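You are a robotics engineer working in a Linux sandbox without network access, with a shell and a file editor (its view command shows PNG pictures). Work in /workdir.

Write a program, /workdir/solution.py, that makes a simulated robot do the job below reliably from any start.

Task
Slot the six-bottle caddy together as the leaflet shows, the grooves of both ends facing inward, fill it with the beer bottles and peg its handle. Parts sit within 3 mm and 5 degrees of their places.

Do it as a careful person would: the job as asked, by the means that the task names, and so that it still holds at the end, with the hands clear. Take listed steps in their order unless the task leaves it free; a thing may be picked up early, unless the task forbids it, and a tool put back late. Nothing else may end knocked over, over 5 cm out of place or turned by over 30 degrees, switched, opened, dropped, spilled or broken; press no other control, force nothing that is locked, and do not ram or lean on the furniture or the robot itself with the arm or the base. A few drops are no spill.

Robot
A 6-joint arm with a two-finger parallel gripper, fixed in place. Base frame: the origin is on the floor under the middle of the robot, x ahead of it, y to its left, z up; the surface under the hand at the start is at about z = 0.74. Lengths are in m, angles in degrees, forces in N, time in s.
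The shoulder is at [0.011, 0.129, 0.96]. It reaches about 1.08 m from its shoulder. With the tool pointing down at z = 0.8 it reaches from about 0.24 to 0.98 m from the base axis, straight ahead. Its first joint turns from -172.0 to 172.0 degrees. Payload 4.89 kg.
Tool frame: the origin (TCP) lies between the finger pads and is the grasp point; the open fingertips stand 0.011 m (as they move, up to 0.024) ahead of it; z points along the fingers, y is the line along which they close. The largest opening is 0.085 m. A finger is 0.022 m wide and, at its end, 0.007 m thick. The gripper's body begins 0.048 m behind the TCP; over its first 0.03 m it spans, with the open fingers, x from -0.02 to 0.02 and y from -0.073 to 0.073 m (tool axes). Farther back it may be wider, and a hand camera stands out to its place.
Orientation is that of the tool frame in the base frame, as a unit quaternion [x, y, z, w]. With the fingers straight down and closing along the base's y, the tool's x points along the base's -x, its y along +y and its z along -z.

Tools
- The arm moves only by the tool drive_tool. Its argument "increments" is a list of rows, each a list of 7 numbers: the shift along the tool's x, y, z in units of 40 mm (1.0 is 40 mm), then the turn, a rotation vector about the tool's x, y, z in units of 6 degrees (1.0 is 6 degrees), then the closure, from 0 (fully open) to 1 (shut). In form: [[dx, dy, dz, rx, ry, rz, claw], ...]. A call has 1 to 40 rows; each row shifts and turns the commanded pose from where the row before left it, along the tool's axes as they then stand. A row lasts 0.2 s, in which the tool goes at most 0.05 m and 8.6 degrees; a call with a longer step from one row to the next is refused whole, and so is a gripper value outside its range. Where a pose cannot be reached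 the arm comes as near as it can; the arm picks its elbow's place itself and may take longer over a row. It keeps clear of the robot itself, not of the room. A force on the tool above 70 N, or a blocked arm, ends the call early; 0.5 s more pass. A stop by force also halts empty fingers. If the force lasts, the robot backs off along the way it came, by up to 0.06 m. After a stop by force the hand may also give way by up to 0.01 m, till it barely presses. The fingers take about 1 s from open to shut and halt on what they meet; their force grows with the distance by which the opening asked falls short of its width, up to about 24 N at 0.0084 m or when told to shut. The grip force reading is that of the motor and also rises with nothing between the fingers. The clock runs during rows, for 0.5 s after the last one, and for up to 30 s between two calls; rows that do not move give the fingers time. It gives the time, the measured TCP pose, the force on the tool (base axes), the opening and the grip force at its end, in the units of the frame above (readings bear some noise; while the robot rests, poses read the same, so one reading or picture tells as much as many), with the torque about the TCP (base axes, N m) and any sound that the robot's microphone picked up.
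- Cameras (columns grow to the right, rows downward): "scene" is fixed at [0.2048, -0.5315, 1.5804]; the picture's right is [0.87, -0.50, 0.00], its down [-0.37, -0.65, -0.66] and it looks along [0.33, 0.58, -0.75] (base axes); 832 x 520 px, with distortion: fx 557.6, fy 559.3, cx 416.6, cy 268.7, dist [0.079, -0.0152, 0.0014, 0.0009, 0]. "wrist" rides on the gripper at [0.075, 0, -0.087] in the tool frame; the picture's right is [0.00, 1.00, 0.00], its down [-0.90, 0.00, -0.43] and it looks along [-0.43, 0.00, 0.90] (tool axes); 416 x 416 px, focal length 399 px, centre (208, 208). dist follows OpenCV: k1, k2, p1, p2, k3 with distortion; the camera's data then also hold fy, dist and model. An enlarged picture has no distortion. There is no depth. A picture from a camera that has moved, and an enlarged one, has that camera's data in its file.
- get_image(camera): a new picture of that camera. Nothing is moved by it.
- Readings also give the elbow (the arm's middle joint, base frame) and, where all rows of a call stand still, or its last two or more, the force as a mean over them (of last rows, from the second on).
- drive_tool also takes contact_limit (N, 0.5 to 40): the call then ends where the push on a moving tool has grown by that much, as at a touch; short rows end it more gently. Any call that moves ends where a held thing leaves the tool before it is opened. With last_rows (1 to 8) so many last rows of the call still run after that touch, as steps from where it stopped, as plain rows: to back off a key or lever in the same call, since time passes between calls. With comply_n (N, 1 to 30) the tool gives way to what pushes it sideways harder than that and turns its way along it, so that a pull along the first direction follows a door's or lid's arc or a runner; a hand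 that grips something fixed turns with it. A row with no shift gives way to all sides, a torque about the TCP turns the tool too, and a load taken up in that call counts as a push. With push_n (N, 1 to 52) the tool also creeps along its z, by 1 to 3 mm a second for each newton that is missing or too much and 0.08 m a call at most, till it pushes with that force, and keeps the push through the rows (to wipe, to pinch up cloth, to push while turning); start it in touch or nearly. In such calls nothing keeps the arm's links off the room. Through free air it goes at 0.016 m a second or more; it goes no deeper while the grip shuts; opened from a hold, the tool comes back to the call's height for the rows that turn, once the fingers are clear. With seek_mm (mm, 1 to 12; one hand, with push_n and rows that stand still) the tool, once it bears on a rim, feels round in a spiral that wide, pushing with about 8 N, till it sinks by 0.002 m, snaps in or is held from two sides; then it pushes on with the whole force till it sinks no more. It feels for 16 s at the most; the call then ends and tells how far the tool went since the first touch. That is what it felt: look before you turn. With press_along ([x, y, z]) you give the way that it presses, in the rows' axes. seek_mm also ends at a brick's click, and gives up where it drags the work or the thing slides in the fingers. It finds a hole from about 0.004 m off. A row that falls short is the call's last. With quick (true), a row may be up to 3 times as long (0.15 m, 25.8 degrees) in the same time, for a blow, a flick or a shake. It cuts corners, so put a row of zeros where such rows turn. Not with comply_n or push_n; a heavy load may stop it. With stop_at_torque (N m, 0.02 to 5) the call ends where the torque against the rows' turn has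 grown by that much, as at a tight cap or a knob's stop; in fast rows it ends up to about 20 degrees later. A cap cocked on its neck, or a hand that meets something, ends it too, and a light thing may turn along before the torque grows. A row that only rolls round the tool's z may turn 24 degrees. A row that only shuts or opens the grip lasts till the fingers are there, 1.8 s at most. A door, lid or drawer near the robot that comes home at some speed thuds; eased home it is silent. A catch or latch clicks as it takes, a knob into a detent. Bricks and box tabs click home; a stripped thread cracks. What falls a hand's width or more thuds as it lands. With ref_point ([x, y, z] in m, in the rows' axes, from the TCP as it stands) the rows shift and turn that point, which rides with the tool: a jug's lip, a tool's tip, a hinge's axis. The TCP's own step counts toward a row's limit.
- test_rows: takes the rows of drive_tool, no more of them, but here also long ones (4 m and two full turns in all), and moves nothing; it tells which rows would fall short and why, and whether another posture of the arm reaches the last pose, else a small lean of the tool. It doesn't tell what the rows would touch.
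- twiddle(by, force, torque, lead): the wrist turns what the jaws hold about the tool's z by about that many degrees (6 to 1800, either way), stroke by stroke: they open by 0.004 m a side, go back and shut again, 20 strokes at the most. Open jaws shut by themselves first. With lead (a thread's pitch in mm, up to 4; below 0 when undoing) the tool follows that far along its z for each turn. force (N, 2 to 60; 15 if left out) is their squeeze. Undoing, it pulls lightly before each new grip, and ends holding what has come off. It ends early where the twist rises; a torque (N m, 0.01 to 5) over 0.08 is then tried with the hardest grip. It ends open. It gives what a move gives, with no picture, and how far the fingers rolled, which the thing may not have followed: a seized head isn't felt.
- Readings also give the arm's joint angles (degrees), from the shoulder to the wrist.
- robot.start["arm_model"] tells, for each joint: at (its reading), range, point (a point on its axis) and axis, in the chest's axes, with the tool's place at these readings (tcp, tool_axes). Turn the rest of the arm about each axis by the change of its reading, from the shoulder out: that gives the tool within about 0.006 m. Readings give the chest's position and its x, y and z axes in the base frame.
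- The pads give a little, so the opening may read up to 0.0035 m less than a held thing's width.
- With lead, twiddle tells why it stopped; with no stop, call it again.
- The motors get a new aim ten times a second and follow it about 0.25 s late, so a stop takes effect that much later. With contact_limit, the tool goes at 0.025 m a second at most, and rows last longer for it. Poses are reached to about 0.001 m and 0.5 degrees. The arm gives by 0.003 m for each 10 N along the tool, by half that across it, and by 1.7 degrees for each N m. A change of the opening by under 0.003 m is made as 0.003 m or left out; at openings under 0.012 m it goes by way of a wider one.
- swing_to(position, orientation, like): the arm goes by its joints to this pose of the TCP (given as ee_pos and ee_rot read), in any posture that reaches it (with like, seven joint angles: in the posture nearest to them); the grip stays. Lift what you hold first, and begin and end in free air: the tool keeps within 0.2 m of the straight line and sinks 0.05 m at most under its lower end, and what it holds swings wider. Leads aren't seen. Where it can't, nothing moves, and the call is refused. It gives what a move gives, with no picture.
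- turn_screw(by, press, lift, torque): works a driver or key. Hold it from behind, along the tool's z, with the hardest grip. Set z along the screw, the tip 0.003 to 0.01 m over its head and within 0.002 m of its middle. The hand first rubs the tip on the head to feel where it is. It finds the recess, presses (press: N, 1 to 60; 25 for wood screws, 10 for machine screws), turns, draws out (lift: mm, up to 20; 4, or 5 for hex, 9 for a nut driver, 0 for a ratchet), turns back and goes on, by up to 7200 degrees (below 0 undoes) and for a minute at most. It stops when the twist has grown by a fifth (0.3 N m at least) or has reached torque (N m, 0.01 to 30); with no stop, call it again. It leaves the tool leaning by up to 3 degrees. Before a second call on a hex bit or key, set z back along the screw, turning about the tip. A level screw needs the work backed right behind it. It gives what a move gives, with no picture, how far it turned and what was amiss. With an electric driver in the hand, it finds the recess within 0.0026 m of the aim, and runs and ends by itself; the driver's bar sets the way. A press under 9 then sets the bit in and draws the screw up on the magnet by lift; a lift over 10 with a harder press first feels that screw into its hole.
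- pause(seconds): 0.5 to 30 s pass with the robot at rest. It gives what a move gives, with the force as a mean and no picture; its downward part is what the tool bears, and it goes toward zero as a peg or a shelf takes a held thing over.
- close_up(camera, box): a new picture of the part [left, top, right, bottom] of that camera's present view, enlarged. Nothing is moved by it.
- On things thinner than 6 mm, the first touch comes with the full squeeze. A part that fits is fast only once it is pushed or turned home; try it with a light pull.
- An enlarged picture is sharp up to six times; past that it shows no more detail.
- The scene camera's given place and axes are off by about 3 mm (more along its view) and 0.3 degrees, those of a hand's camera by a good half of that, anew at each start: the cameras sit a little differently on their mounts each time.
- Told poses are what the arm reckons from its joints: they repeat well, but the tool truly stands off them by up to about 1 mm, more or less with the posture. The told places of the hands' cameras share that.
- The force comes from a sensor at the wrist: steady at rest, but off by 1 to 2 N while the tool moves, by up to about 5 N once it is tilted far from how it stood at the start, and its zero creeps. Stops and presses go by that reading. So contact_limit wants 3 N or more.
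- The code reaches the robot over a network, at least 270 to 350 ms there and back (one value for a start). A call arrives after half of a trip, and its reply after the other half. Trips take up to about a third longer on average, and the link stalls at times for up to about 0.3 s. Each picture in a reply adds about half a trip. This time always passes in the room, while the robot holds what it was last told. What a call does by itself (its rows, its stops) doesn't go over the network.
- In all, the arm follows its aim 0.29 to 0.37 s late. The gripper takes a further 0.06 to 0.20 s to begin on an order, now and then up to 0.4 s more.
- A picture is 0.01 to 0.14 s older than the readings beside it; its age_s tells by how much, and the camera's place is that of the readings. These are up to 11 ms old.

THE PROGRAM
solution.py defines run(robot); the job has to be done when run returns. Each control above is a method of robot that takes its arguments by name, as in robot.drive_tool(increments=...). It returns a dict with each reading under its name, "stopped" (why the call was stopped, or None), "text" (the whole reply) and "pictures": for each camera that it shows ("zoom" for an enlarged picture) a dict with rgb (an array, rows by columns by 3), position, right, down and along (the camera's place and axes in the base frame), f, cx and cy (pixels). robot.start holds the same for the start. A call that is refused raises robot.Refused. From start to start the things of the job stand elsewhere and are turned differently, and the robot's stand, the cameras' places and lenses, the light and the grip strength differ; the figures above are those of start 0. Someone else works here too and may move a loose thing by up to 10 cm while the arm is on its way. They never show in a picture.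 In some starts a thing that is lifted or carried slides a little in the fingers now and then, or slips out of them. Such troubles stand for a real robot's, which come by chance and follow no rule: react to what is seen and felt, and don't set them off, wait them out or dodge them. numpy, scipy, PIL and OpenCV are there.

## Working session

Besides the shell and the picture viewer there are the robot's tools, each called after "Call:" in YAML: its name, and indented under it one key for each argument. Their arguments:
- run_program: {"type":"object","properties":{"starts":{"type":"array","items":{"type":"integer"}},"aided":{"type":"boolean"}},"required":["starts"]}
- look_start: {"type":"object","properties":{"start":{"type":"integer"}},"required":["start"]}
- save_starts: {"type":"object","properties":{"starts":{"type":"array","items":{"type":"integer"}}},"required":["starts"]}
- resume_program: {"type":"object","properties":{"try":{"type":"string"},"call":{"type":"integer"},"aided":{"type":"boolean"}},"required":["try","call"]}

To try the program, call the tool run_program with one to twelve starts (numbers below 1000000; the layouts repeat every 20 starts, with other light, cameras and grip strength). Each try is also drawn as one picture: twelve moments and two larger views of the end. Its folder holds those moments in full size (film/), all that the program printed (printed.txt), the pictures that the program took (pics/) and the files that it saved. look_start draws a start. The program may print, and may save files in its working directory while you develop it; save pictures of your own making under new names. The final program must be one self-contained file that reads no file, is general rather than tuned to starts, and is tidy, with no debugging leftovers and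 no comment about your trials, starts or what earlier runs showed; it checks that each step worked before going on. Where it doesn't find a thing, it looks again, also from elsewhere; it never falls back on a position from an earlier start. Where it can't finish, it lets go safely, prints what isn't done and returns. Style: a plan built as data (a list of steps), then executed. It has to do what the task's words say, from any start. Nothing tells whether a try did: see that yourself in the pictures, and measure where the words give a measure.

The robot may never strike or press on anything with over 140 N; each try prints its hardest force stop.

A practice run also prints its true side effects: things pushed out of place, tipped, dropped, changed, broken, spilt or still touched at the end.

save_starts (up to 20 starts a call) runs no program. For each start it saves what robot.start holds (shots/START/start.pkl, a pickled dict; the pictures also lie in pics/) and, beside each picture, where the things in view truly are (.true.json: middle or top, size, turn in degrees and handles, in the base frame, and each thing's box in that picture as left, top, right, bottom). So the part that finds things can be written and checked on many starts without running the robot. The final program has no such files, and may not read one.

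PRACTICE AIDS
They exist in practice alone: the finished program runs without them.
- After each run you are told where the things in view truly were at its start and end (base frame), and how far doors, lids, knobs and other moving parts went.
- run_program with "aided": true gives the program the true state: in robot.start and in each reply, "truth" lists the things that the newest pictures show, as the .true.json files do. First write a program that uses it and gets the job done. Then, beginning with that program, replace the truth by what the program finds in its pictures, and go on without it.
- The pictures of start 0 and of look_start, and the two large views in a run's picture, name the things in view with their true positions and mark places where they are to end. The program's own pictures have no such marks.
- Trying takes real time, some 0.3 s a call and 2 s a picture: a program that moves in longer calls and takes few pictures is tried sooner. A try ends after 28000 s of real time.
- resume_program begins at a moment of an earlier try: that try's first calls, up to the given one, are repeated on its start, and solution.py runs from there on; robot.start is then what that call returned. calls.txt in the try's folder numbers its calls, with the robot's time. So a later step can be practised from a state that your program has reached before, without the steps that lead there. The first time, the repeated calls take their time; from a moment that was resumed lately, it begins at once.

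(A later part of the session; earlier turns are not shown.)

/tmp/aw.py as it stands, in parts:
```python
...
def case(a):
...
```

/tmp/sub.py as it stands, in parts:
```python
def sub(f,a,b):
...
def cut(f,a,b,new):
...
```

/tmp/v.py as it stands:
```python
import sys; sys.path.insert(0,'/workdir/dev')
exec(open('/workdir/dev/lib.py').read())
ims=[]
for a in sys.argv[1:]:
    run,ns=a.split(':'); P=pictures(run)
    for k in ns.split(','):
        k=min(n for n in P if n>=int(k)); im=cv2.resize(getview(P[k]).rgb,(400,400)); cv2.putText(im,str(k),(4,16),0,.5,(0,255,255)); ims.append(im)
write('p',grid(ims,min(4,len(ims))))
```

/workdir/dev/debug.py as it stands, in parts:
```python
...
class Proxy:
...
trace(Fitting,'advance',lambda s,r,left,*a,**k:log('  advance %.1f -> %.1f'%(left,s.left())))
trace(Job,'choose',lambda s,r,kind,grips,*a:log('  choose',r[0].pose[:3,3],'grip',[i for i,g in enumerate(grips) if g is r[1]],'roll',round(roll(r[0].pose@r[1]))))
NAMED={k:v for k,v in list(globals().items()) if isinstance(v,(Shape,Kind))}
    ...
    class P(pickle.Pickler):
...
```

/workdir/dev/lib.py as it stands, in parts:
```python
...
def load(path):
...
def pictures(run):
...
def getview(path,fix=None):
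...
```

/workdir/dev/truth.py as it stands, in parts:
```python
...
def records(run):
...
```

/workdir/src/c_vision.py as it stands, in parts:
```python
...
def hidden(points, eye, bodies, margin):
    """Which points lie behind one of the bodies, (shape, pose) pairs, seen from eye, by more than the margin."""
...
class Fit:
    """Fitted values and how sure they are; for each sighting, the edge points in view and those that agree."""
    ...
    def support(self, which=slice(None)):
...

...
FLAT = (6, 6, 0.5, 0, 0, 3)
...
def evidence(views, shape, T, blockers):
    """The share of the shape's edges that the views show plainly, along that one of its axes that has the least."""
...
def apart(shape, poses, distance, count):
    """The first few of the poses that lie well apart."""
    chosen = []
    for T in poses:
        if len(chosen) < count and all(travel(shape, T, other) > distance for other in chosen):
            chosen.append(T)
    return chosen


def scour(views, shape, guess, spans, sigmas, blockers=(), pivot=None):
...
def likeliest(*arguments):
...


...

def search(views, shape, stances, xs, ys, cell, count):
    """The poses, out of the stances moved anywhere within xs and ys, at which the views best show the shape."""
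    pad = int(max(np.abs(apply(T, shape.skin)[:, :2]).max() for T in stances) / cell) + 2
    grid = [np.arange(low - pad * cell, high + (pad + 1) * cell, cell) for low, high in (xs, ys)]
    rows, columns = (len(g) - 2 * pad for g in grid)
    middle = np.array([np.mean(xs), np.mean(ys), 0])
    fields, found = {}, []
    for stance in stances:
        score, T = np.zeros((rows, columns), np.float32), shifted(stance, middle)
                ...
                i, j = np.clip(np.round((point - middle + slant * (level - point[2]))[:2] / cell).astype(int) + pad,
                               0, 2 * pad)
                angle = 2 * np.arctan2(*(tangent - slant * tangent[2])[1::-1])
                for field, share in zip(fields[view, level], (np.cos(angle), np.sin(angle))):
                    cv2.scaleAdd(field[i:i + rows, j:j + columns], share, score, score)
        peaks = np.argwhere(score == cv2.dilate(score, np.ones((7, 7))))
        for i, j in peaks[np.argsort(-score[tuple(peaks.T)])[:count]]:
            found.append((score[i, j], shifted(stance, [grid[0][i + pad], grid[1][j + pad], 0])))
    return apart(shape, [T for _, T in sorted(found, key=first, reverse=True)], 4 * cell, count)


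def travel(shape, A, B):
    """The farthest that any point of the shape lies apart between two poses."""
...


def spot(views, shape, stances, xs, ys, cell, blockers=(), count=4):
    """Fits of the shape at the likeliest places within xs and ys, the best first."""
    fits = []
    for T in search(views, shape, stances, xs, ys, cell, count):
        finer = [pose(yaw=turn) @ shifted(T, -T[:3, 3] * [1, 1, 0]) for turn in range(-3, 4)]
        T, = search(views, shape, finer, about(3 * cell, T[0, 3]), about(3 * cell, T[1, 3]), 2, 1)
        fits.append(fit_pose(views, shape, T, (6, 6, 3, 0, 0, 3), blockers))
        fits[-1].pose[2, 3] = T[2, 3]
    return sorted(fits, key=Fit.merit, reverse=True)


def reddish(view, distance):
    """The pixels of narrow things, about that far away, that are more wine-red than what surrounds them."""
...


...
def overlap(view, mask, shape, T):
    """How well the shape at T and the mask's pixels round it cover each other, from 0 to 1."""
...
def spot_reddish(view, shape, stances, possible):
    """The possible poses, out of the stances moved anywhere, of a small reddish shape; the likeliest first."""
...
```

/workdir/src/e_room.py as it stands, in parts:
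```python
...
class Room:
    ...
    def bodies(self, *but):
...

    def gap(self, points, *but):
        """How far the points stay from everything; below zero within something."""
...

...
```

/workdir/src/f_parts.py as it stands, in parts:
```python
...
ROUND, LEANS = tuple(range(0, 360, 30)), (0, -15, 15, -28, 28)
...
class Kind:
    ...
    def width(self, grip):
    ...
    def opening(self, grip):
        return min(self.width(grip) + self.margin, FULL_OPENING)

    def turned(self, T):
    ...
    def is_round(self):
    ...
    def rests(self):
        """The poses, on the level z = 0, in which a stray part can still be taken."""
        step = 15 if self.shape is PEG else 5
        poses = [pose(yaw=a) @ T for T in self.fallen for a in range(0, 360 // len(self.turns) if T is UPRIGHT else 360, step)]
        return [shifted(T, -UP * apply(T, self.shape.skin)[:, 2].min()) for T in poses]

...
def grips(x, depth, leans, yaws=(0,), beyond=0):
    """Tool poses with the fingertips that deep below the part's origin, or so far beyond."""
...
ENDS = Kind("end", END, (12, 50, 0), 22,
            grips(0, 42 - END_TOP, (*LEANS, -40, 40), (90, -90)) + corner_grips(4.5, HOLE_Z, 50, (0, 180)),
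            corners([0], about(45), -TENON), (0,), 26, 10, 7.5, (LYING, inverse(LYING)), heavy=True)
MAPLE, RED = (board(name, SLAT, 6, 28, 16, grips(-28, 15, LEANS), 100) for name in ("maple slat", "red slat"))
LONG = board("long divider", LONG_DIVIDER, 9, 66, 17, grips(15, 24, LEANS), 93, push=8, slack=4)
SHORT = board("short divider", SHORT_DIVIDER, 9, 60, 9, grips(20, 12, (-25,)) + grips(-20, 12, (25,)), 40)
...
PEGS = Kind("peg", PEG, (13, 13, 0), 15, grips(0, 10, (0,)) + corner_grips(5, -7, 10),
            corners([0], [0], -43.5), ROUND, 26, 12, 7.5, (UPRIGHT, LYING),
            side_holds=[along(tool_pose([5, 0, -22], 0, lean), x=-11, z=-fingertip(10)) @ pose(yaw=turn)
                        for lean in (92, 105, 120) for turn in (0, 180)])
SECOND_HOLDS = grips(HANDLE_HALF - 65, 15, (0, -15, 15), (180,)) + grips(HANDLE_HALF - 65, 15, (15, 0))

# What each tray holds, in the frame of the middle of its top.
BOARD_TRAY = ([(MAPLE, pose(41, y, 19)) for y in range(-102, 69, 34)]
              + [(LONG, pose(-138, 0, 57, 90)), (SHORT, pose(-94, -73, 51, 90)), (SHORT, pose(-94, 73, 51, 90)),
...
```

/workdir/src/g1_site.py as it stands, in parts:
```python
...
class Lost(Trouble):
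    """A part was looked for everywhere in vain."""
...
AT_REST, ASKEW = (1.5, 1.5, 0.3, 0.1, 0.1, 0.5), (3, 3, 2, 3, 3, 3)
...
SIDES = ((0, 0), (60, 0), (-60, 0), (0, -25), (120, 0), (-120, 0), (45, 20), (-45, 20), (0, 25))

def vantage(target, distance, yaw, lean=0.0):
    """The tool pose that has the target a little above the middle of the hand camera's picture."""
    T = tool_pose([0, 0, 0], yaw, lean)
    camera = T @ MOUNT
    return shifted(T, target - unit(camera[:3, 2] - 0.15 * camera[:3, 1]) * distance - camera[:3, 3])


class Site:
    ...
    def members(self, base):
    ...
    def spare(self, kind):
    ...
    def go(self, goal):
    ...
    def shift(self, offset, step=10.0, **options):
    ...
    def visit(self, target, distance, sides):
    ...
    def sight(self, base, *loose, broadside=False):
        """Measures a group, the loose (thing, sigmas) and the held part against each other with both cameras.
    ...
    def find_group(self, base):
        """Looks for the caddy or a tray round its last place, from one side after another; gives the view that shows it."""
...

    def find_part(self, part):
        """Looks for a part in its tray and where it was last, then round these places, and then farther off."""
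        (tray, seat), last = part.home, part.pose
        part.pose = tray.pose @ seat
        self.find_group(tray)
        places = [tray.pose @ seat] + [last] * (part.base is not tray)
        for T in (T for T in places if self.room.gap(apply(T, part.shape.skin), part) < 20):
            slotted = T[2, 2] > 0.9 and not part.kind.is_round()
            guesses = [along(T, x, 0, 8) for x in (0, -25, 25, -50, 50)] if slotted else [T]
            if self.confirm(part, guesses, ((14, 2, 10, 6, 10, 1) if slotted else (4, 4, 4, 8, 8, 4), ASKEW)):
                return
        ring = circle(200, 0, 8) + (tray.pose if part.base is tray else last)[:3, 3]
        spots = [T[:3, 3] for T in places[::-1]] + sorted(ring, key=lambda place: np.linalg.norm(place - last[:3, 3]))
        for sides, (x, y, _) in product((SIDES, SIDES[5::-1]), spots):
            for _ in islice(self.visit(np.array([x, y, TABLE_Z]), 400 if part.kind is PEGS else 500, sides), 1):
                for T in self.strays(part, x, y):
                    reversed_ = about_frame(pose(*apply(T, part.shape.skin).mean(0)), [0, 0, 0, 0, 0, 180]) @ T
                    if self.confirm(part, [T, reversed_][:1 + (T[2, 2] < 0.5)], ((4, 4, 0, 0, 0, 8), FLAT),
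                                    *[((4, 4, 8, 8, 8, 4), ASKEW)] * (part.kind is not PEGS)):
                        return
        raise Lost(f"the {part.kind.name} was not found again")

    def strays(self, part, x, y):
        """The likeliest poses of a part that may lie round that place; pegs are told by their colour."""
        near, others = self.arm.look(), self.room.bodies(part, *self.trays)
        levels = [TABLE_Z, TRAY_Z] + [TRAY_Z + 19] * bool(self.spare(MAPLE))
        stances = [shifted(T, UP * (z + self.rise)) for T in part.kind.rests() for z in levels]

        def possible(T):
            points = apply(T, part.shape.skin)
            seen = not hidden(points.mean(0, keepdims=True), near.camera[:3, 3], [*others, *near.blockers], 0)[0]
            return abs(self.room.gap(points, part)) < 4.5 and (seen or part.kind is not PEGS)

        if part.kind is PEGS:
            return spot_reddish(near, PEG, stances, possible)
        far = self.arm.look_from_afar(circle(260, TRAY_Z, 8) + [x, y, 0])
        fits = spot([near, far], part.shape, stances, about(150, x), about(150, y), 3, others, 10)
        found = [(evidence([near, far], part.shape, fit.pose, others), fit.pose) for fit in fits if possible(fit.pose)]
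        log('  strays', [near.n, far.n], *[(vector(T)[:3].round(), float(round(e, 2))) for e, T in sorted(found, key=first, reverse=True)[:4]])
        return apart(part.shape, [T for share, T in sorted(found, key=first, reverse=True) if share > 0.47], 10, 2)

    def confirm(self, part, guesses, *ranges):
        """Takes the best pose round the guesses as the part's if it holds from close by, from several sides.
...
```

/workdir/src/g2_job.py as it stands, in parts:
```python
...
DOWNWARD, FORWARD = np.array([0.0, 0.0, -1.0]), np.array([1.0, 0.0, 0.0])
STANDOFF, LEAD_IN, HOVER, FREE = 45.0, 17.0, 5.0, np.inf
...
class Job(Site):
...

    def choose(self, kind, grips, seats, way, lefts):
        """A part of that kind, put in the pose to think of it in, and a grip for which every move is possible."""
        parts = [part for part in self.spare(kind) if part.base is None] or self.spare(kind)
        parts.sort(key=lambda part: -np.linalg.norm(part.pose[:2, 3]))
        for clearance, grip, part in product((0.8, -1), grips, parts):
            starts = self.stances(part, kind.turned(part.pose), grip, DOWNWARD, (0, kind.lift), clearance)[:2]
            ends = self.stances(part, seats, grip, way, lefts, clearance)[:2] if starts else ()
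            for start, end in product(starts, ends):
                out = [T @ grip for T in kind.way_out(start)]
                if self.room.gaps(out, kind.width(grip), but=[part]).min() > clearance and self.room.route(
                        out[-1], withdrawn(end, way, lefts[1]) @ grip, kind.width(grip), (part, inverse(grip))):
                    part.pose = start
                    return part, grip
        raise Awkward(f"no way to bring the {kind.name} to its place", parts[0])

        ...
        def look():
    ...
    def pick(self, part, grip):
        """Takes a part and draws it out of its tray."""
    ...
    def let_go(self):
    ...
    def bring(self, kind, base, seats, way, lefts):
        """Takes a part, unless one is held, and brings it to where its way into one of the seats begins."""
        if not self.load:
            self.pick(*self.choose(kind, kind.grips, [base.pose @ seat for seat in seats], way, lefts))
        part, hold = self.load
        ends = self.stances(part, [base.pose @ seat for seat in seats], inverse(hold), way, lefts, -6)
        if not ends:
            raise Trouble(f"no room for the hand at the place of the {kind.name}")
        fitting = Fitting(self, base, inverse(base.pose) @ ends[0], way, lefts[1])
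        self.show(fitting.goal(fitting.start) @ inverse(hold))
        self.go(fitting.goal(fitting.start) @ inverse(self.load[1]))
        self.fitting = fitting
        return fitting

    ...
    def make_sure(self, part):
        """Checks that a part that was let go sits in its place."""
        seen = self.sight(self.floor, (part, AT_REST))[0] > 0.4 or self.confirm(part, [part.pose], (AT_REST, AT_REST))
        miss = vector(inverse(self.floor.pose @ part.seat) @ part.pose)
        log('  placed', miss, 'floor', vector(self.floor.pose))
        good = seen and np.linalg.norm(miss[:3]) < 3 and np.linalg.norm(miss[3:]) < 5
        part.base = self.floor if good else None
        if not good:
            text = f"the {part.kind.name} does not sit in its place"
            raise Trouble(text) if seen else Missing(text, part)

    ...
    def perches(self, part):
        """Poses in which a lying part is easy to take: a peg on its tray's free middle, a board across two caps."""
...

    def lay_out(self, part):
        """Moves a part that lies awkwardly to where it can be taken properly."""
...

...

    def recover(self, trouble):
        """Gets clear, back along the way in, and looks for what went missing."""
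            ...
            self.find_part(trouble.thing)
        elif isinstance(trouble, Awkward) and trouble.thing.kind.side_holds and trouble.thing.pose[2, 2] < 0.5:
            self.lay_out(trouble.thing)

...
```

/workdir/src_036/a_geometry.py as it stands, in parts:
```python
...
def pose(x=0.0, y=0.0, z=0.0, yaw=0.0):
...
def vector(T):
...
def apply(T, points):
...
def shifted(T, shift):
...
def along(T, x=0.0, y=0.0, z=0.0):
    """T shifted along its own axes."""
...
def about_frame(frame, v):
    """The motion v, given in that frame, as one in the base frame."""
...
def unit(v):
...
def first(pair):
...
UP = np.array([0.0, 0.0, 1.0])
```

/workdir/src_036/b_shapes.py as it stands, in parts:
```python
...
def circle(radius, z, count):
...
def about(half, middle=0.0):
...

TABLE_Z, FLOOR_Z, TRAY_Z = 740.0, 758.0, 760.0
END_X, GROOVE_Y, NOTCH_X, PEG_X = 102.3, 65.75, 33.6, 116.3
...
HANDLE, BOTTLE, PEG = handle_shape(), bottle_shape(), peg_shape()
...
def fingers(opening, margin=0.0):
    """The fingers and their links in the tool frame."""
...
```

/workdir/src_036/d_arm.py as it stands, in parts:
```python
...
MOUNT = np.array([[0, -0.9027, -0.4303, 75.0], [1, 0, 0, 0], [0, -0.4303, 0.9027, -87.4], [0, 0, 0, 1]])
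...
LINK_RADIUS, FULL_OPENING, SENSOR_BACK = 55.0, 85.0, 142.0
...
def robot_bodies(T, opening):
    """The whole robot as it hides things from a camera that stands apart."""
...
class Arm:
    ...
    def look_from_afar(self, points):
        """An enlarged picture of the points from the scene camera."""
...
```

View /workdir/view/p.png

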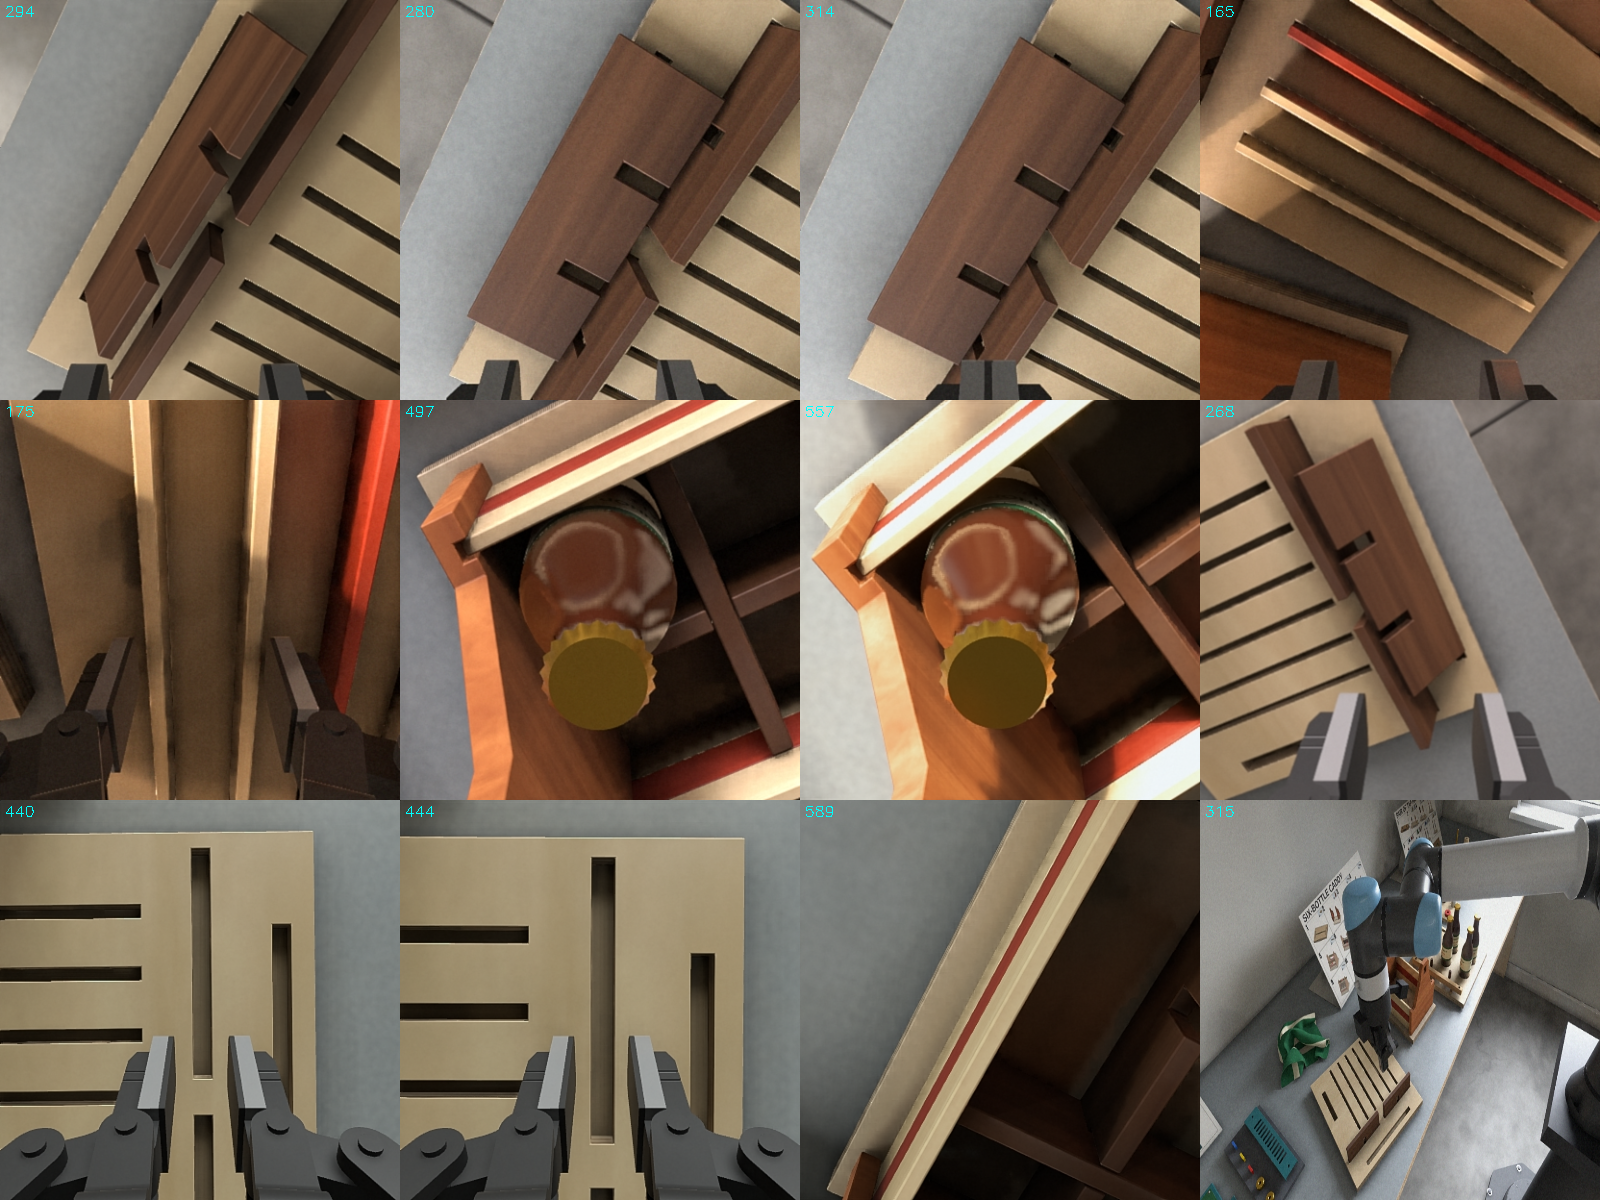

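```bash
cd /workdir; cat > /tmp/e1.py <<'EOF'
exec(open('/tmp/sub.py').read())
cut('g1_site.py','    def find_part(self, part):',None,'''    def find_part(self, part):
        """Looks for a part till it is sure; the more places show nothing better, the less that takes."""
        best = NOTHING
        for count, finding in enumerate(self.findings(part)):
            best = max(best, finding, key=first)
            if best[0] > max(0.75 - 0.07 * count, 0.55):
                part.pose, part.base = best[1], None
                return
        raise Lost(f"the {part.kind.name} was not found again")

    def findings(self, part):
        """What is seen of a part in its tray and where it was last, then round these places, and then farther off."""
        (tray, seat), last, kind = part.home, part.pose, part.kind
        part.pose = tray.pose @ seat
        self.find_group(tray)
        places = [tray.pose @ seat] + [last] * (part.base is not tray)
        for T in (T for T in places if self.room.gap(apply(T, part.shape.skin), part) < 20):
            if kind.is_round() or T[2, 2] < 0.9:
                yield self.examine(part, [T], ((4, 4, 4, 8, 8, 4), ASKEW))
                continue
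            foot = along(T, z=kind.tips[0, 2])
            leaning = [about_frame(foot, [0, 0, 6, lean, 0, 0]) @ T for lean in (-48, -32, -16, 16, 32, 48)]
            guesses = [along(T, x, 0, 8) for x in (0, -25, 25, -50, 50)] + leaning * (kind is LONG)
            yield self.examine(part, guesses, ((14, 5, 10, 8, 10, 2), ASKEW))
        ring = circle(200, 0, 8) + (tray.pose if part.base is tray else last)[:3, 3]
        spots = [T[:3, 3] for T in places[::-1]] + sorted(ring, key=lambda place: np.linalg.norm(place - last[:3, 3]))
        ranges = [((4, 4, 0, 0, 0, 8), FLAT)] + [((4, 4, 8, 8, 8, 4), ASKEW)] * (kind is not PEGS)
        for sides, (x, y, _) in product((SIDES, SIDES[5::-1]), spots):
            for _ in islice(self.visit(np.array([x, y, TABLE_Z]), 400 if kind is PEGS else 500, sides), 1):
                for T in self.strays(part, x, y):
                    reversed_ = about_frame(pose(*apply(T, part.shape.skin).mean(0)), [0, 0, 0, 0, 0, 180]) @ T
                    yield self.examine(part, [T, reversed_][:1 + (T[2, 2] < 0.5)], *ranges)
            yield NOTHING

    def strays(self, part, x, y):
        """The likeliest poses of a part that may lie round that place; pegs are told by their colour."""
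        near, others = self.arm.look(), self.room.bodies(part, *self.trays)
        levels = [TABLE_Z, TRAY_Z] + [TRAY_Z + SLAT_RISE] * (part.kind is ENDS)
        stances = [shifted(T, UP * (z + self.rise)) for T in part.kind.rests() for z in levels]

        def possible(T):
            points = apply(T, part.shape.skin)
            middle = points.mean(0, keepdims=True)
            in_caddy = np.all(np.abs(apply(inverse(self.floor.pose), middle)[0, :2]) < (123, 85))
            unseen = part.kind is PEGS and hidden(middle, near.camera[:3, 3], [*others, *near.blockers], 0)[0]
            rests = self.room.gap(points, part) < 4.5 and self.room.gap((points + middle) / 2, part) > 0
            return rests and not in_caddy and not unseen

        if part.kind is PEGS:
            return spot_reddish(near, PEG, stances, possible)
        views = near, self.arm.look_from_afar(circle(260, TRAY_Z, 8) + [x, y, 0])
        fits = spot(views, part.shape, stances, about(150, x), about(150, y), 3, others, 10, possible)
        found = sorted(((evidence(views, part.shape, fit.pose, others), fit.pose) for fit in fits), key=first, reverse=True)
        log('  strays', [v.n for v in views], *[(vector(T)[:3].round(), float(round(e, 2))) for e, T in found[:4]])
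        return apart(part.shape, [T for share, T in found if share > 0.47], 10, 2)

    def examine(self, part, guesses, *ranges):
        """How plainly the part shows from close by, from several sides, at the best pose round the guesses; and that pose.

        A range holds spans and sigmas; a later one counts only if the earlier ones show too little.
        """
        points, best = np.concatenate([apply(T, part.shape.skin) for T in guesses]), NOTHING
        away, middle = 240 + np.ptp(part.shape.skin, axis=0).max() * 0.6, points.mean(0)
        stops = islice(self.visit(middle, away, SIDES[1:]), 2 if part.kind is PEGS else 3)
        views = [self.arm.look(middle + 1.1 * (points - middle), 160) for _ in stops]
        others = self.room.bodies(part, *self.trays)
        for spans, sigmas in ranges:
            if len(views) > 1 and best[0] < 0.75:
                fit = max((likeliest(views, part.shape, T, spans, sigmas, others) for T in guesses), key=Fit.merit)
                share = float(fit.support() > 0.55) if part.kind.is_round() else evidence(views, part.shape, fit.pose, others)
                coloured = part.kind is not PEGS or all(overlap(v, reddish(v, away), PEG, fit.pose) > 0.45 for v in views)
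                log('  confirm', [v.n for v in views], vector(fit.pose), fit.agreed / (fit.shown + 3), '%.2f' % evidence(views, part.shape, fit.pose, others))
                if coloured and apply(fit.pose, part.shape.skin)[:, 2].min() > TABLE_Z + self.rise - 4:
                    best = max(best, (share, fit.pose), key=first)
        return best
''')
sub('g1_site.py','''

def vantage(''','''NOTHING = 0.0, None


def vantage(''')
sub('g2_job.py','''        seen = self.sight(self.floor, (part, AT_REST))[0] > 0.4 or self.confirm(part, [part.pose], (AT_REST, AT_REST))
''','''        seen = self.sight(self.floor, (part, AT_REST))[0] > 0.4
        if not seen and (finding := self.examine(part, [part.pose], (AT_REST, AT_REST)))[0] > 0.5:
            seen, part.pose = True, finding[1]
''')
sub('b_shapes.py','TABLE_Z, FLOOR_Z, TRAY_Z = 740.0, 758.0, 760.0','TABLE_Z, FLOOR_Z, TRAY_Z, SLAT_RISE = 740.0, 758.0, 760.0, 19.0')
sub('f_parts.py','pose(41, y, 19)','pose(41, y, SLAT_RISE)')
sub('c_vision.py','def search(views, shape, stances, xs, ys, cell, count):','def search(views, shape, stances, xs, ys, cell, count, possible=None):')
sub('c_vision.py','''    return apart(shape, [T for _, T in sorted(found, key=first, reverse=True)], 4 * cell, count)''',
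'''    poses = (T for _, T in sorted(found, key=first, reverse=True)[:40 * count] if not possible or possible(T))
    return apart(shape, poses, 4 * cell, count)''')
sub('c_vision.py','''    for T in poses:
        if len(chosen) < count and all(travel(shape, T, other) > distance for other in chosen):
            chosen.append(T)
    return chosen''','''    for T in poses:
        if all(travel(shape, T, other) > distance for other in chosen):
            chosen.append(T)
        if len(chosen) == count:
            break
    return chosen''')
sub('c_vision.py','blockers=(), count=4):','blockers=(), count=4, possible=None):')
sub('c_vision.py','for T in search(views, shape, stances, xs, ys, cell, count):','for T in search(views, shape, stances, xs, ys, cell, count, possible):')
EOF
python3 /tmp/e1.py
cat > /tmp/st3.py <<'EOF'
# offline strays: run:trouble:near,far,x,y
exec(open('/tmp/aw.py').read().split("if __name__")[0])
from truth import records
import re
def log(*a): print(*a)
def mk(job,path,opening):
    v=getview(path,job.arm.hand_fix); v.blockers=[(fingers(opening,2.0),v.told@inverse(MOUNT))]; return v
for a in sys.argv[1:]:
    run,n,k=a.split(':'); job,step,part=case(run+':'+n); P=pictures(run); R=glob.glob(f'/workdir/runs/{run}*')[0]
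    L=open(R+'/log.txt').read().split('TROUBLE '+n)[1]; prs=re.findall(r'strays \[(\d+), (\d+)\]',L)
    part.pose=part.home[0].pose@part.home[1]
    print(a,{(t['centre'][0],t['centre'][1],t['centre'][2],t.get('yaw'),t.get('tilt')) for m,_,tr in records(run) if int(n)+4<m<=int(prs[0][1]) for t in tr if t['name'].endswith(part.kind.name) and t.get('tilt',0)>3})
    for a_,b_ in prs[:int(k)]:
        near=mk(job,P[int(a_)],30); far=getview(P[int(b_)]); far.camera=job.arm.scene_fix@far.told; far.blockers=robot_bodies(near.told@inverse(MOUNT),30); near.n,far.n=a_,b_
        job.arm.look=lambda:near; job.arm.look_from_afar=lambda p:far
        ray=unit(near.camera[:3,2]-.15*near.camera[:3,1]); x,y,_=near.camera[:3,3]+500*ray
        t=time.time(); r=job.strays(part,x,y); print('   %.0fs'%(time.time()-t),[apply(T,(part.shape.skin.min(0)+part.shape.skin.max(0))/2).round() for T in r])
EOF
(python3 /tmp/st3.py 044_start113:469:3 044_start112:146:2 > /tmp/o1 2>&1 &); python3 /tmp/st3.py 044_start118:535:3 044_start114:387:2;  sleep 15; cat /tmp/o1
```

```text
044_start118:535:3 set()
  strays ['548', '549'] (array([758., -80., 787.]), 0.56) (array([ 696., -317.,  787.]), 0.55) (array([ 769., -239.,  787.]), 0.46) (array([746., -88., 787.]), 0.43)
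   14s [array([ 737., -161.,  787.]), array([ 716., -236.,  787.])]
  strays ['551', '552'] (array([ 767., -239.,  787.]), 0.46) (array([ 767., -239.,  787.]), 0.46) (array([ 713., -333.,  787.]), 0.44) (array([ 695., -315.,  787.]), 0.42)
   13s []
  strays ['554', '555'] (array([780., -61., 787.]), 0.41) (array([819., -82., 787.]), 0.38) (array([803.,   1., 787.]), 0.3) (array([810.,  -0., 787.]), 0.25)
   12s []
044_start114:387:2 {(0.567, 0.612, 0.784, -101.0, 15)}
  strays ['401', '402'] (array([660., 506., 821.]), 0.58) (array([650., 507., 821.]), 0.58) (array([684., 506., 821.]), 0.52) (array([683., 472., 821.]), 0.5)
   3s [array([660., 506., 791.]), array([650., 507., 791.])]
  strays ['460', '461'] (array([676., 369., 821.]), 0.59) (array([650., 371., 821.]), 0.59) (array([679., 335., 821.]), 0.44) (array([648., 337., 821.]), 0.43)
   3s [array([676., 369., 791.]), array([650., 371., 791.])]
044_start113:469:3 set()
  strays ['482', '483'] (array([ 709., -202.,  787.]), 0.44) (array([741., -81., 787.]), 0.44) (array([696., -45., 787.]), 0.37) (array([ 627., -280.,  787.]), 0.37)
   14s []
  strays ['485', '486'] (array([742., -81., 787.]), 0.48) (array([737., -80., 787.]), 0.46) (array([ 708., -203.,  787.]), 0.45) (array([732., -79., 787.]), 0.37)
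   13s [array([ 725., -163.,  787.])]
  strays ['488', '489'] (array([744., -83., 787.]), 0.46) (array([744., -83., 787.]), 0.45) (array([750., -39., 787.]), 0.44) (array([785., -51., 787.]), 0.34)
   12s []
044_start112:146:2 {(0.714, 0.339, 0.765, 0.0, 9), (0.714, 0.366, 0.763, -4.0, 90)}
  strays ['160', '161'] (array([714., 352., 764.]), 0.8) (array([716., 380., 764.]), 0.8) (array([715., 260., 764.]), 0.6) (array([715., 267., 764.]), 0.57)
   3s [array([715., 366., 764.]), array([715., 366., 764.])]
  strays ['197', '198'] (array([715., 380., 764.]), 0.93) (array([714., 352., 764.]), 0.88) (array([714., 409., 764.]), 0.5) (array([714., 275., 764.]), 0.47)
   3s [array([714., 366., 764.]), array([715., 366., 764.])]
```

```bash
cd /workdir; python3 /tmp/v.py 044_start118:539,540,548,549 044_start113:473,474,482,483 044_start114:392,393,401,402; python3 - <<'EOF'
import sys; sys.path.insert(0,'/workdir/dev')
from truth import records
for run,n0 in (('044_start118',535),('044_start113',469)):
    print(run,sorted({(*t['centre'],t.get('yaw'),t.get('tilt')) for m,_,tr in records(run) if n0+3<m<n0+14 for t in tr if 'bottle' in t['name']}))
EOF
```

```text
044_start118 [(0.556, -0.22, 0.837, -143.0, 0), (0.655, -0.207, 0.837, -118.0, 0)]
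044_start113 [(0.472, -0.142, 0.837, -150.0, 0), (0.572, -0.142, 0.837, -125.0, 0)]
```

View /workdir/view/p.png

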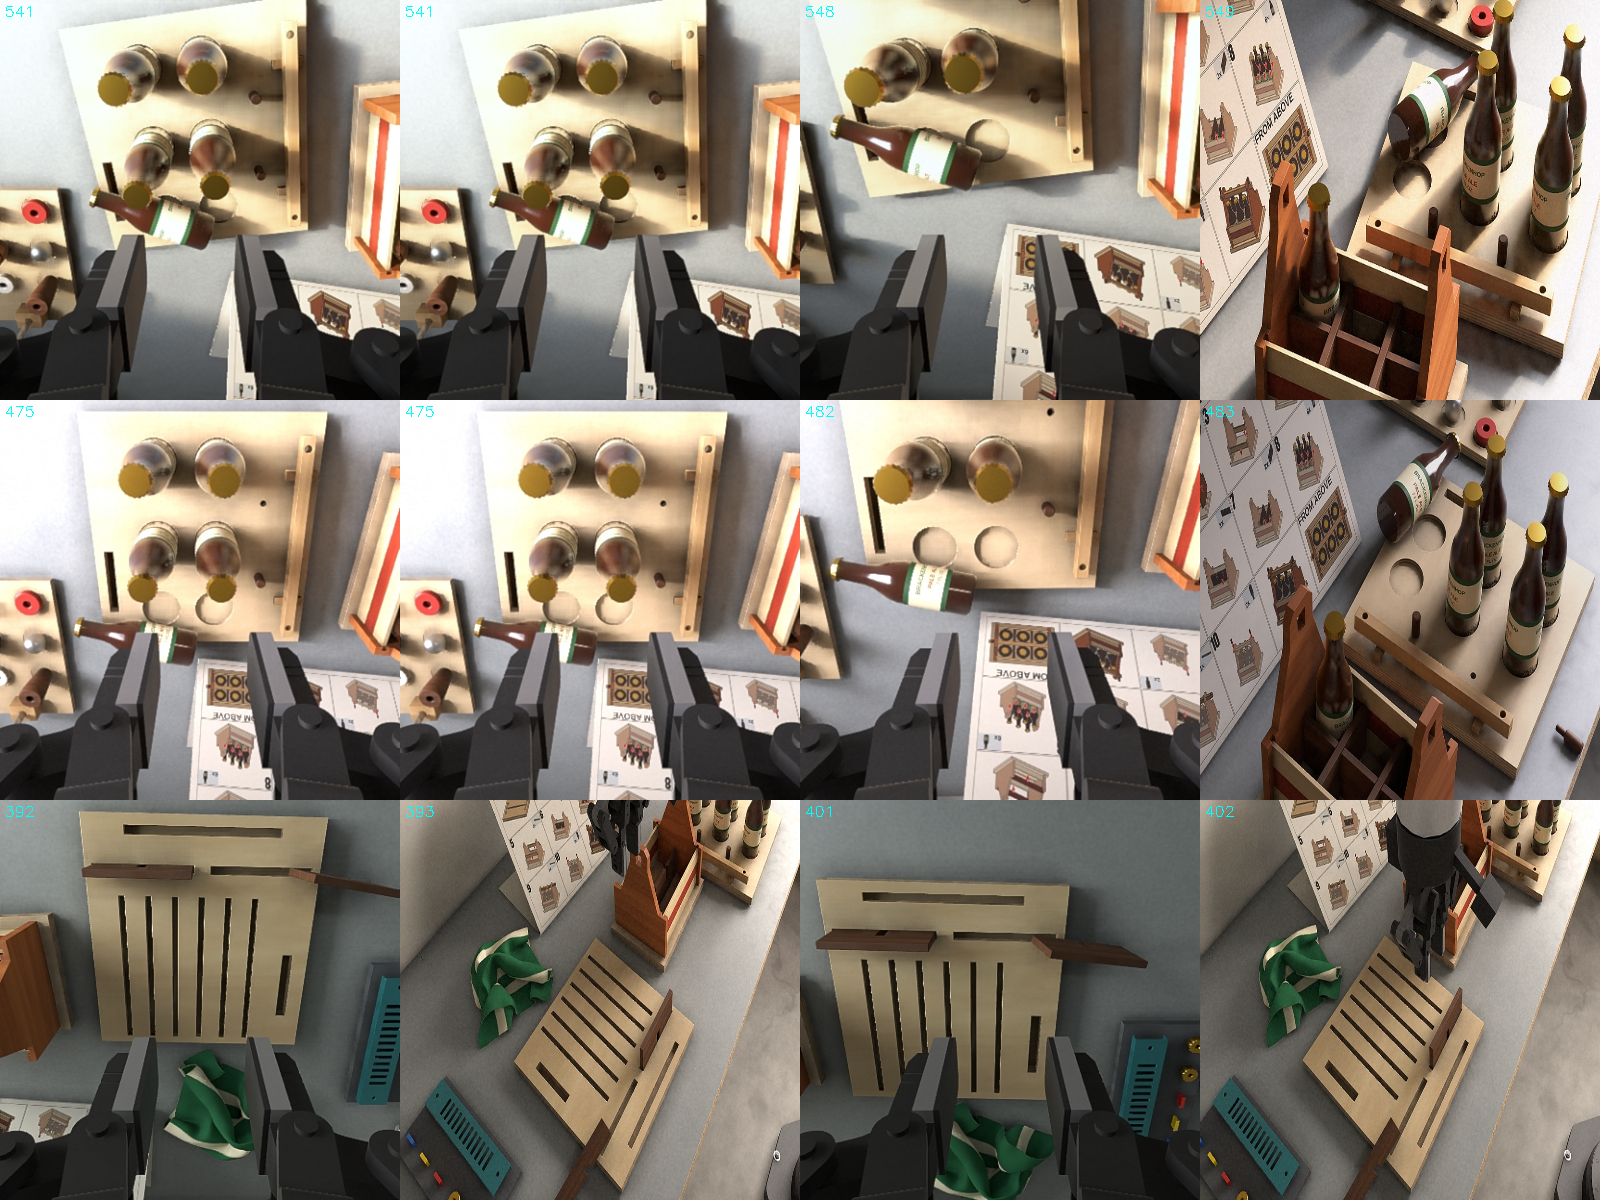

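```bash
cd /workdir; cat > /tmp/e1.py <<'EOF'
exec(open('/tmp/sub.py').read())
sub('f_parts.py','''        """The poses, on the level z = 0, in which a stray part can still be taken."""''','''        """The poses, with its middle over the origin, in which a stray part can rest and still be taken."""''')
sub('f_parts.py','''        return [shifted(T, -UP * apply(T, self.shape.skin)[:, 2].min()) for T in poses]''',
'''        skins = (apply(T, self.shape.skin) for T in poses)
        return [shifted(T, -np.r_[skin.mean(0)[:2], skin[:, 2].min()]) for T, skin in zip(poses, skins)]''')
EOF
python3 /tmp/e1.py; (python3 /tmp/st3.py 044_start113:469:2 > /tmp/o1 2>&1 &); python3 /tmp/st3.py 044_start118:535:2;  sleep 3; cat /tmp/o1
```

```text
044_start118:535:2 set()
  strays ['548', '549'] (array([ 730., -361.,  787.]), 0.68) (array([772., -84., 787.]), 0.46) (array([773., -72., 787.]), 0.46) (array([785., -83., 787.]), 0.43)
   11s [array([ 757., -283.,  787.])]
  strays ['551', '552'] (array([ 728., -364.,  787.]), 0.68) (array([ 782., -156.,  787.]), 0.47) (array([805., -79., 787.]), 0.4) (array([770., -73., 787.]), 0.38)
   11s [array([ 757., -286.,  787.])]
044_start113:469:2 set()
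  strays ['482', '483'] (array([ 688., -331.,  787.]), 0.59) (array([ 681., -328.,  787.]), 0.5) (array([ 709., -202.,  787.]), 0.45) (array([748., -43., 787.]), 0.42)
   12s [array([ 706., -250.,  787.])]
  strays ['485', '486'] (array([ 690., -328.,  787.]), 0.57) (array([ 683., -364.,  787.]), 0.5) (array([742., -81., 787.]), 0.48) (array([746., -43., 787.]), 0.48)
   11s [array([ 707., -247.,  787.]), array([ 700., -283.,  787.])]
```

```bash
cd /workdir; for r in 113:469 118:535 117:569; do awk "/TROUBLE ${r#*:} /{p=1} p" runs/044_start${r%:*}/log.txt | grep confirm | head -4 | cut -c1-140; done; echo; awk '/^STEP 20/{p=1} p' runs/044_start117/log.txt | grep -E "feel|TROUBLE|confirm|choose|SLID|rehold|placed|STEP" | cut -c1-150; awk '/TROUBLE 391/{p=1} /^STEP 11/{p=0} p' runs/044_start117/log.txt | grep -E "TROUBLE|confirm|choose|strays" | cut -c1-150; python3 dev/truth.py 044_start117 "short div" 391 440
```

```text
  confirm [478, 480] [ 674.72 -141.08  918.16    0.39    1.31   -0.17] [0.45 0.61] 0.3727001768183428
  confirm [497, 499] [653.51 105.17 926.41   0.     0.    10.49] [0.96 0.95] 0.9530651472508908
  confirm [544, 546] [ 756.68 -196.69  925.65   -6.19   -8.66   10.94] [0.55 0.34] 0.29503543521149445
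  confirm [557, 559] [769.68  52.41 926.38   0.     0.    14.68] [0.95 0.91] 0.9541583303467366
  confirm [578, 580] [673.19 -87.81 916.24   0.79  -0.35  -1.31] [0.63 0.46] 0.38558047191353617
  confirm [585, 587] [676.3  -68.14 927.73   0.     0.    10.17] [0.84 0.86] 0.8326688388345438
  confirm [1055, 1057] [516.98 -30.72 783.38  -7.87  -6.75   0.05] [0.25 0.25] 0.10008473873138428
  confirm [1069, 1071] [ 740.55 -150.16  783.81    0.      0.      7.04] [0.93 0.95] 0.8850237596035003

STEP 20 peg call 851 real 1769 cpu 178
  choose [622.21 -32.37 787.79] grip [0] roll 13
  rehold 862 show [-0.87  1.13  1.6 ]
  feel [0] level 15.5 left 13.2 miss [ 0.1   0.08 13.24] felt [0. 0. 0. 0. 0. 0.]
  feel [0] level 15.5 left 13.3 miss [ 0.    0.11 13.27] felt [-0.05 -0.36 -0.    0.    0.   -0.04]
  feel [0] level 15.5 left 14.0 miss [-0.15  0.01 14.03] felt [-0.81 -0.08  0.    0.    0.   -0.37]
  feel [0] level 15.5 left 13.4 miss [ 0.09  0.05 13.43] felt [-0.22 -0.83  0.    0.    0.   -0.  ]
  feel [0] level 15.5 left 13.5 miss [ 0.21 -0.18 13.47] felt [-0.3   0.86 -0.    0.    0.    0.14]
  feel [0] level 15.5 left 13.6 miss [-0.08 -0.2  13.55] felt [ 0.81  0.12  0.    0.    0.   -0.23]
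  feel [0] level 15.5 left 13.4 miss [ 0.02 -0.2  13.44] felt [-0.83 -0.49  0.    0.    0.    0.08]
  feel [0] level 15.5 left 13.7 miss [ 0.09  0.27 13.74] felt [-0.93  0.58 -0.    0.    0.    0.1 ]
  feel [0] level 15.5 left 13.8 miss [-0.11 -0.26 13.84] felt [ 1.13 -0.85 -0.    0.    0.    0.37]
TROUBLE 945 Trouble('the peg does not go in')
  rehold 950 show [-0.09  0.14 -0.41]
  feel [0] level 15.5 left 13.5 miss [ 0.24 -0.06 13.53] felt [0. 0. 0. 0. 0. 0.]
  feel [0] level 15.5 left 14.0 miss [ 0.29 -0.41 13.99] felt [ 0.32 -0.39 -0.    0.    0.    0.07]
  feel [0] level 15.5 left 13.7 miss [ 0.07 -0.44 13.71] felt [-0.39  0.49 -0.    0.    0.   -0.04]
  feel [0] level 15.5 left 13.5 miss [ 0.73 -0.29 13.51] felt [-0.69 -0.7   0.    0.    0.    0.21]
  feel [0] level 15.5 left 13.4 miss [ 0.08  0.37 13.44] felt [ 0.65  0.14 -0.    0.    0.   -0.17]
  feel [0] level 15.5 left 14.1 miss [ 0.49 -0.03 14.15] felt [ 0.67 -0.46  0.    0.    0.   -0.05]
  feel [0] level 15.5 left 14.0 miss [ 0.26 -0.14 14.02] felt [-0.3   0.94  0.    0.    0.   -0.29]
  feel [0] level 15.5 left 13.3 miss [ 0.44 -0.03 13.31] felt [-0.22 -0.83  0.    0.    0.   -0.  ]
  feel [] level 15.5 left 6.9 miss [-0.26  0.02  6.87] felt [ 1.12  0.33  0.    0.    0.   -0.16]
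  placed [ 1.39  0.31 -0.05 -0.01 -0.   -0.  ] floor [644.45 192.46 758.75  -0.02   0.06  93.88]
STEP 21 peg call 1043 real 2099 cpu 216
  choose [522.48 -30.99 789.1 ] grip [0] roll 9
TROUBLE 1047 Missing('the peg is not where it was')
  confirm [1055, 1057] [516.98 -30.72 783.38  -7.87  -6.75   0.05] [0.25 0.25] 0.10008473873138428
  confirm [1069, 1071] [ 740.55 -150.16  783.81    0.      0.      7.04] [0.93 0.95] 0.8850237596035003
  choose [ 740.55 -150.16  783.81] grip [0] roll -1
  feel [] level 15.5 left 6.9 miss [0.31 0.04 6.94] felt [0. 0. 0. 0. 0. 0.]
  placed [ 0.65  0.12 -0.04  0.   -0.    0.  ] floor [644.44 191.65 758.56   0.03   0.01  93.8 ]
TROUBLE 391 Missing('the short divider slipped out of the fingers')
  confirm [399, 401, 403] [511.82 564.05 809.06  -3.91  -1.32  91.71] [0.78 0.8  0.55] 0.632550827458938
  choose [511.82 564.05 809.06] grip [0] roll -39
TROUBLE 409 Missing('the fingers missed the short divider')
  confirm [417, 419, 421] [513.47 548.73 814.05  -8.13   5.06  91.42] [0.56 0.67 0.37] 0.43168611294892895
  confirm [423, 425, 427] [507.79 585.51 807.56 -11.65   0.67  91.17] [0.72 0.8  0.29] 0.4421084234448658
  strays [429, 430] (array([576., 583., 765.]), 0.91) (array([516., 585., 765.]), 0.72) (array([518., 419., 820.]), 0.69) (array([637., 562., 820.]), 
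  confirm [432, 434, 436] [574.54 582.97 765.15  70.15  67.91  67.91] [0.97 0.96 0.97] 0.9319251383605757
TROUBLE 436 Awkward('no way to bring the short divider to its place')
  choose [574.54 582.97 765.15] grip [0] roll -48
  choose [ 520.89 -197.56  925.49] grip [0] roll -90
392 short divider (0.525, 0.584, 0.786) -89.0 24
392 short divider (0.52, 0.418, 0.781) -88.0 0
393 short divider (0.525, 0.584, 0.786) -89.0 25
408 short divider (0.544, 0.584, 0.764) -92.0 90
```

```bash
cd /workdir; cat > /tmp/e1.py <<'EOF'
exec(open('/tmp/sub.py').read())
sub('g1_site.py','''float(fit.support() > 0.55) if part.kind.is_round() else evidence(views, part.shape, fit.pose, others)
                coloured = part.kind is not PEGS or all(overlap(v, reddish(v, away), PEG, fit.pose) > 0.45 for v in views)
''','''evidence(views, part.shape, fit.pose, others)
                if part.kind is PEGS:
                    share = fit.support() > 0.55 and all(overlap(v, reddish(v, away), PEG, fit.pose) > 0.45 for v in views)
''')
sub('g1_site.py','if coloured and apply(fit.pose','if apply(fit.pose')
sub('f_parts.py','''        return min(self.width(grip) + self.margin, FULL_OPENING)''','''        return self.width(grip) + (self.margin if abs(grip[2, 1]) < 0.7 else 8)''')
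sub('f_parts.py','9, 66, 17, grips(15, 24, LEANS), 93','9, 66, 12, grips(15, 24, LEANS) + grips(15, 11, LEANS[:3]), 93')
sub('f_parts.py','''SECOND_HOLDS =''','''END_HOLDS = grips(45, 12, LEANS[:3])  # on a short divider that the long one leans on
SECOND_HOLDS =''')
cut('g2_job.py','    def choose(self','''            starts = self.stances(''','''    def choose(self, parts, grips, seats, way, lefts):
        """One of the parts, put in the pose to think of it in, and a grip for which every move is possible."""
        kind = parts[0].kind
        for clearance, grip, part in product((0.8, -1), grips, parts):
''')
sub('g2_job.py','''            self.pick(*self.choose(kind, kind.grips,''','''            parts = sorted(self.spare(kind), key=lambda part: (part.base is not None, -np.linalg.norm(part.pose[:2, 3])))
            self.pick(*self.choose(parts, kind.grips,''')
cut('g2_job.py','    def lay_out(self','    def recover(','''    def move_aside(self, part, holds, rests):
        """Takes a part by one of the holds and sets it down in one of those poses."""
        self.pick(*self.choose([part], holds, rests, DOWNWARD, (0, LEAD_IN)))
        hold = self.load[1]
        for rest in self.stances(part, rests, inverse(hold), DOWNWARD, (0, LEAD_IN), -6)[:1]:
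            self.go(shifted(rest, UP * LEAD_IN) @ inverse(hold))
        self.shift(DOWNWARD * (LEAD_IN + 1), 2, contact_limit=4)
        self.let_go()

    def free(self, part):
        """Moves a part that lies awkwardly to a perch; short dividers that hem the long one in are stood aside first."""
        kind, (tray, _) = part.kind, part.home
        holds = kind.side_holds if part.pose[2, 2] < 0.3 else ()
        shorts = [thing for thing in self.members(tray) if thing.kind is SHORT and kind is LONG]
        if any(self.stances(part, kind.turned(part.pose), hold, DOWNWARD, (0, 0), -1) for hold in holds):
            self.move_aside(part, holds, self.perches(part))
        elif shorts:
            rests = [tray.pose @ pose(x, y, 60, yaw) for x, y, yaw in product((30, 100), (-70, 70), (90, -90))]
            self.move_aside(shorts[0], END_HOLDS, rests)
            self.find_part(part)

''')
sub('g2_job.py','''        elif isinstance(trouble, Awkward) and trouble.thing.kind.side_holds and trouble.thing.pose[2, 2] < 0.5:
            self.lay_out(trouble.thing)''','''        elif isinstance(trouble, Awkward):
            self.free(trouble.thing)''')
sub('/workdir/dev/debug.py','lambda s,r,kind,grips,*a','lambda s,r,parts,grips,*a')
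EOF
python3 /tmp/e1.py; python3 - <<'EOF'
exec(open('/tmp/aw.py').read().split("if __name__")[0])
for a in ('044_start109:296','044_start111:282','044_start111:350'):
    job,step,part=case(a)
    try: print(a,[i for i,g in enumerate(LONG.grips) if g is job.choose([part],LONG.grips,[job.floor.pose@T for T in LONG.turned(pose(0,0,60))],DOWNWARD,(0,226))[1]])
    except Awkward as e:
        tray=part.home[0]; rests = [tray.pose @ pose(x, y, 60, yaw) for x, y, yaw in product((30, 100), (-70, 70), (90, -90))]
        for s in job.spare(SHORT):
            try: p,g=job.choose([s],END_HOLDS,rests,DOWNWARD,(0,LEAD_IN)); print(a,'short ok',(inverse(tray.pose)@p.pose@g)[:3,3])
            except Awkward: print(a,'no')
EOF
cat dev/build.sh | tail -3; grep -E "TROUBLE" runs/044_start11[16]/log.txt | head -3
```

```text
044_start109:296 [5]
044_start111:282 short ok [-94.   -28.    62.87]
044_start111:282 short ok [-94.   118.    62.87]
044_start111:350 short ok [-94.   -28.    62.87]
044_start111:350 short ok [-94.   118.    62.87]
echo "LAST=${1:-99}" >> solution.py
if [ -n "$2" ]; then echo "RESUME=('$2',$3)" >> solution.py; grep -E "^(STEP $3 |END)" runs/$2/log.txt | head -1; else echo "RESUME=None" >> solution.py; fi
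python3 -m py_compile solution.py
runs/044_start111/log.txt:TROUBLE 261 Missing('the long divider slipped out of the fingers')
runs/044_start111/log.txt:TROUBLE 282 Awkward('no way to bring the long divider to its place')
runs/044_start111/log.txt:TROUBLE 316 Awkward('no way to bring the long divider to its place')
```

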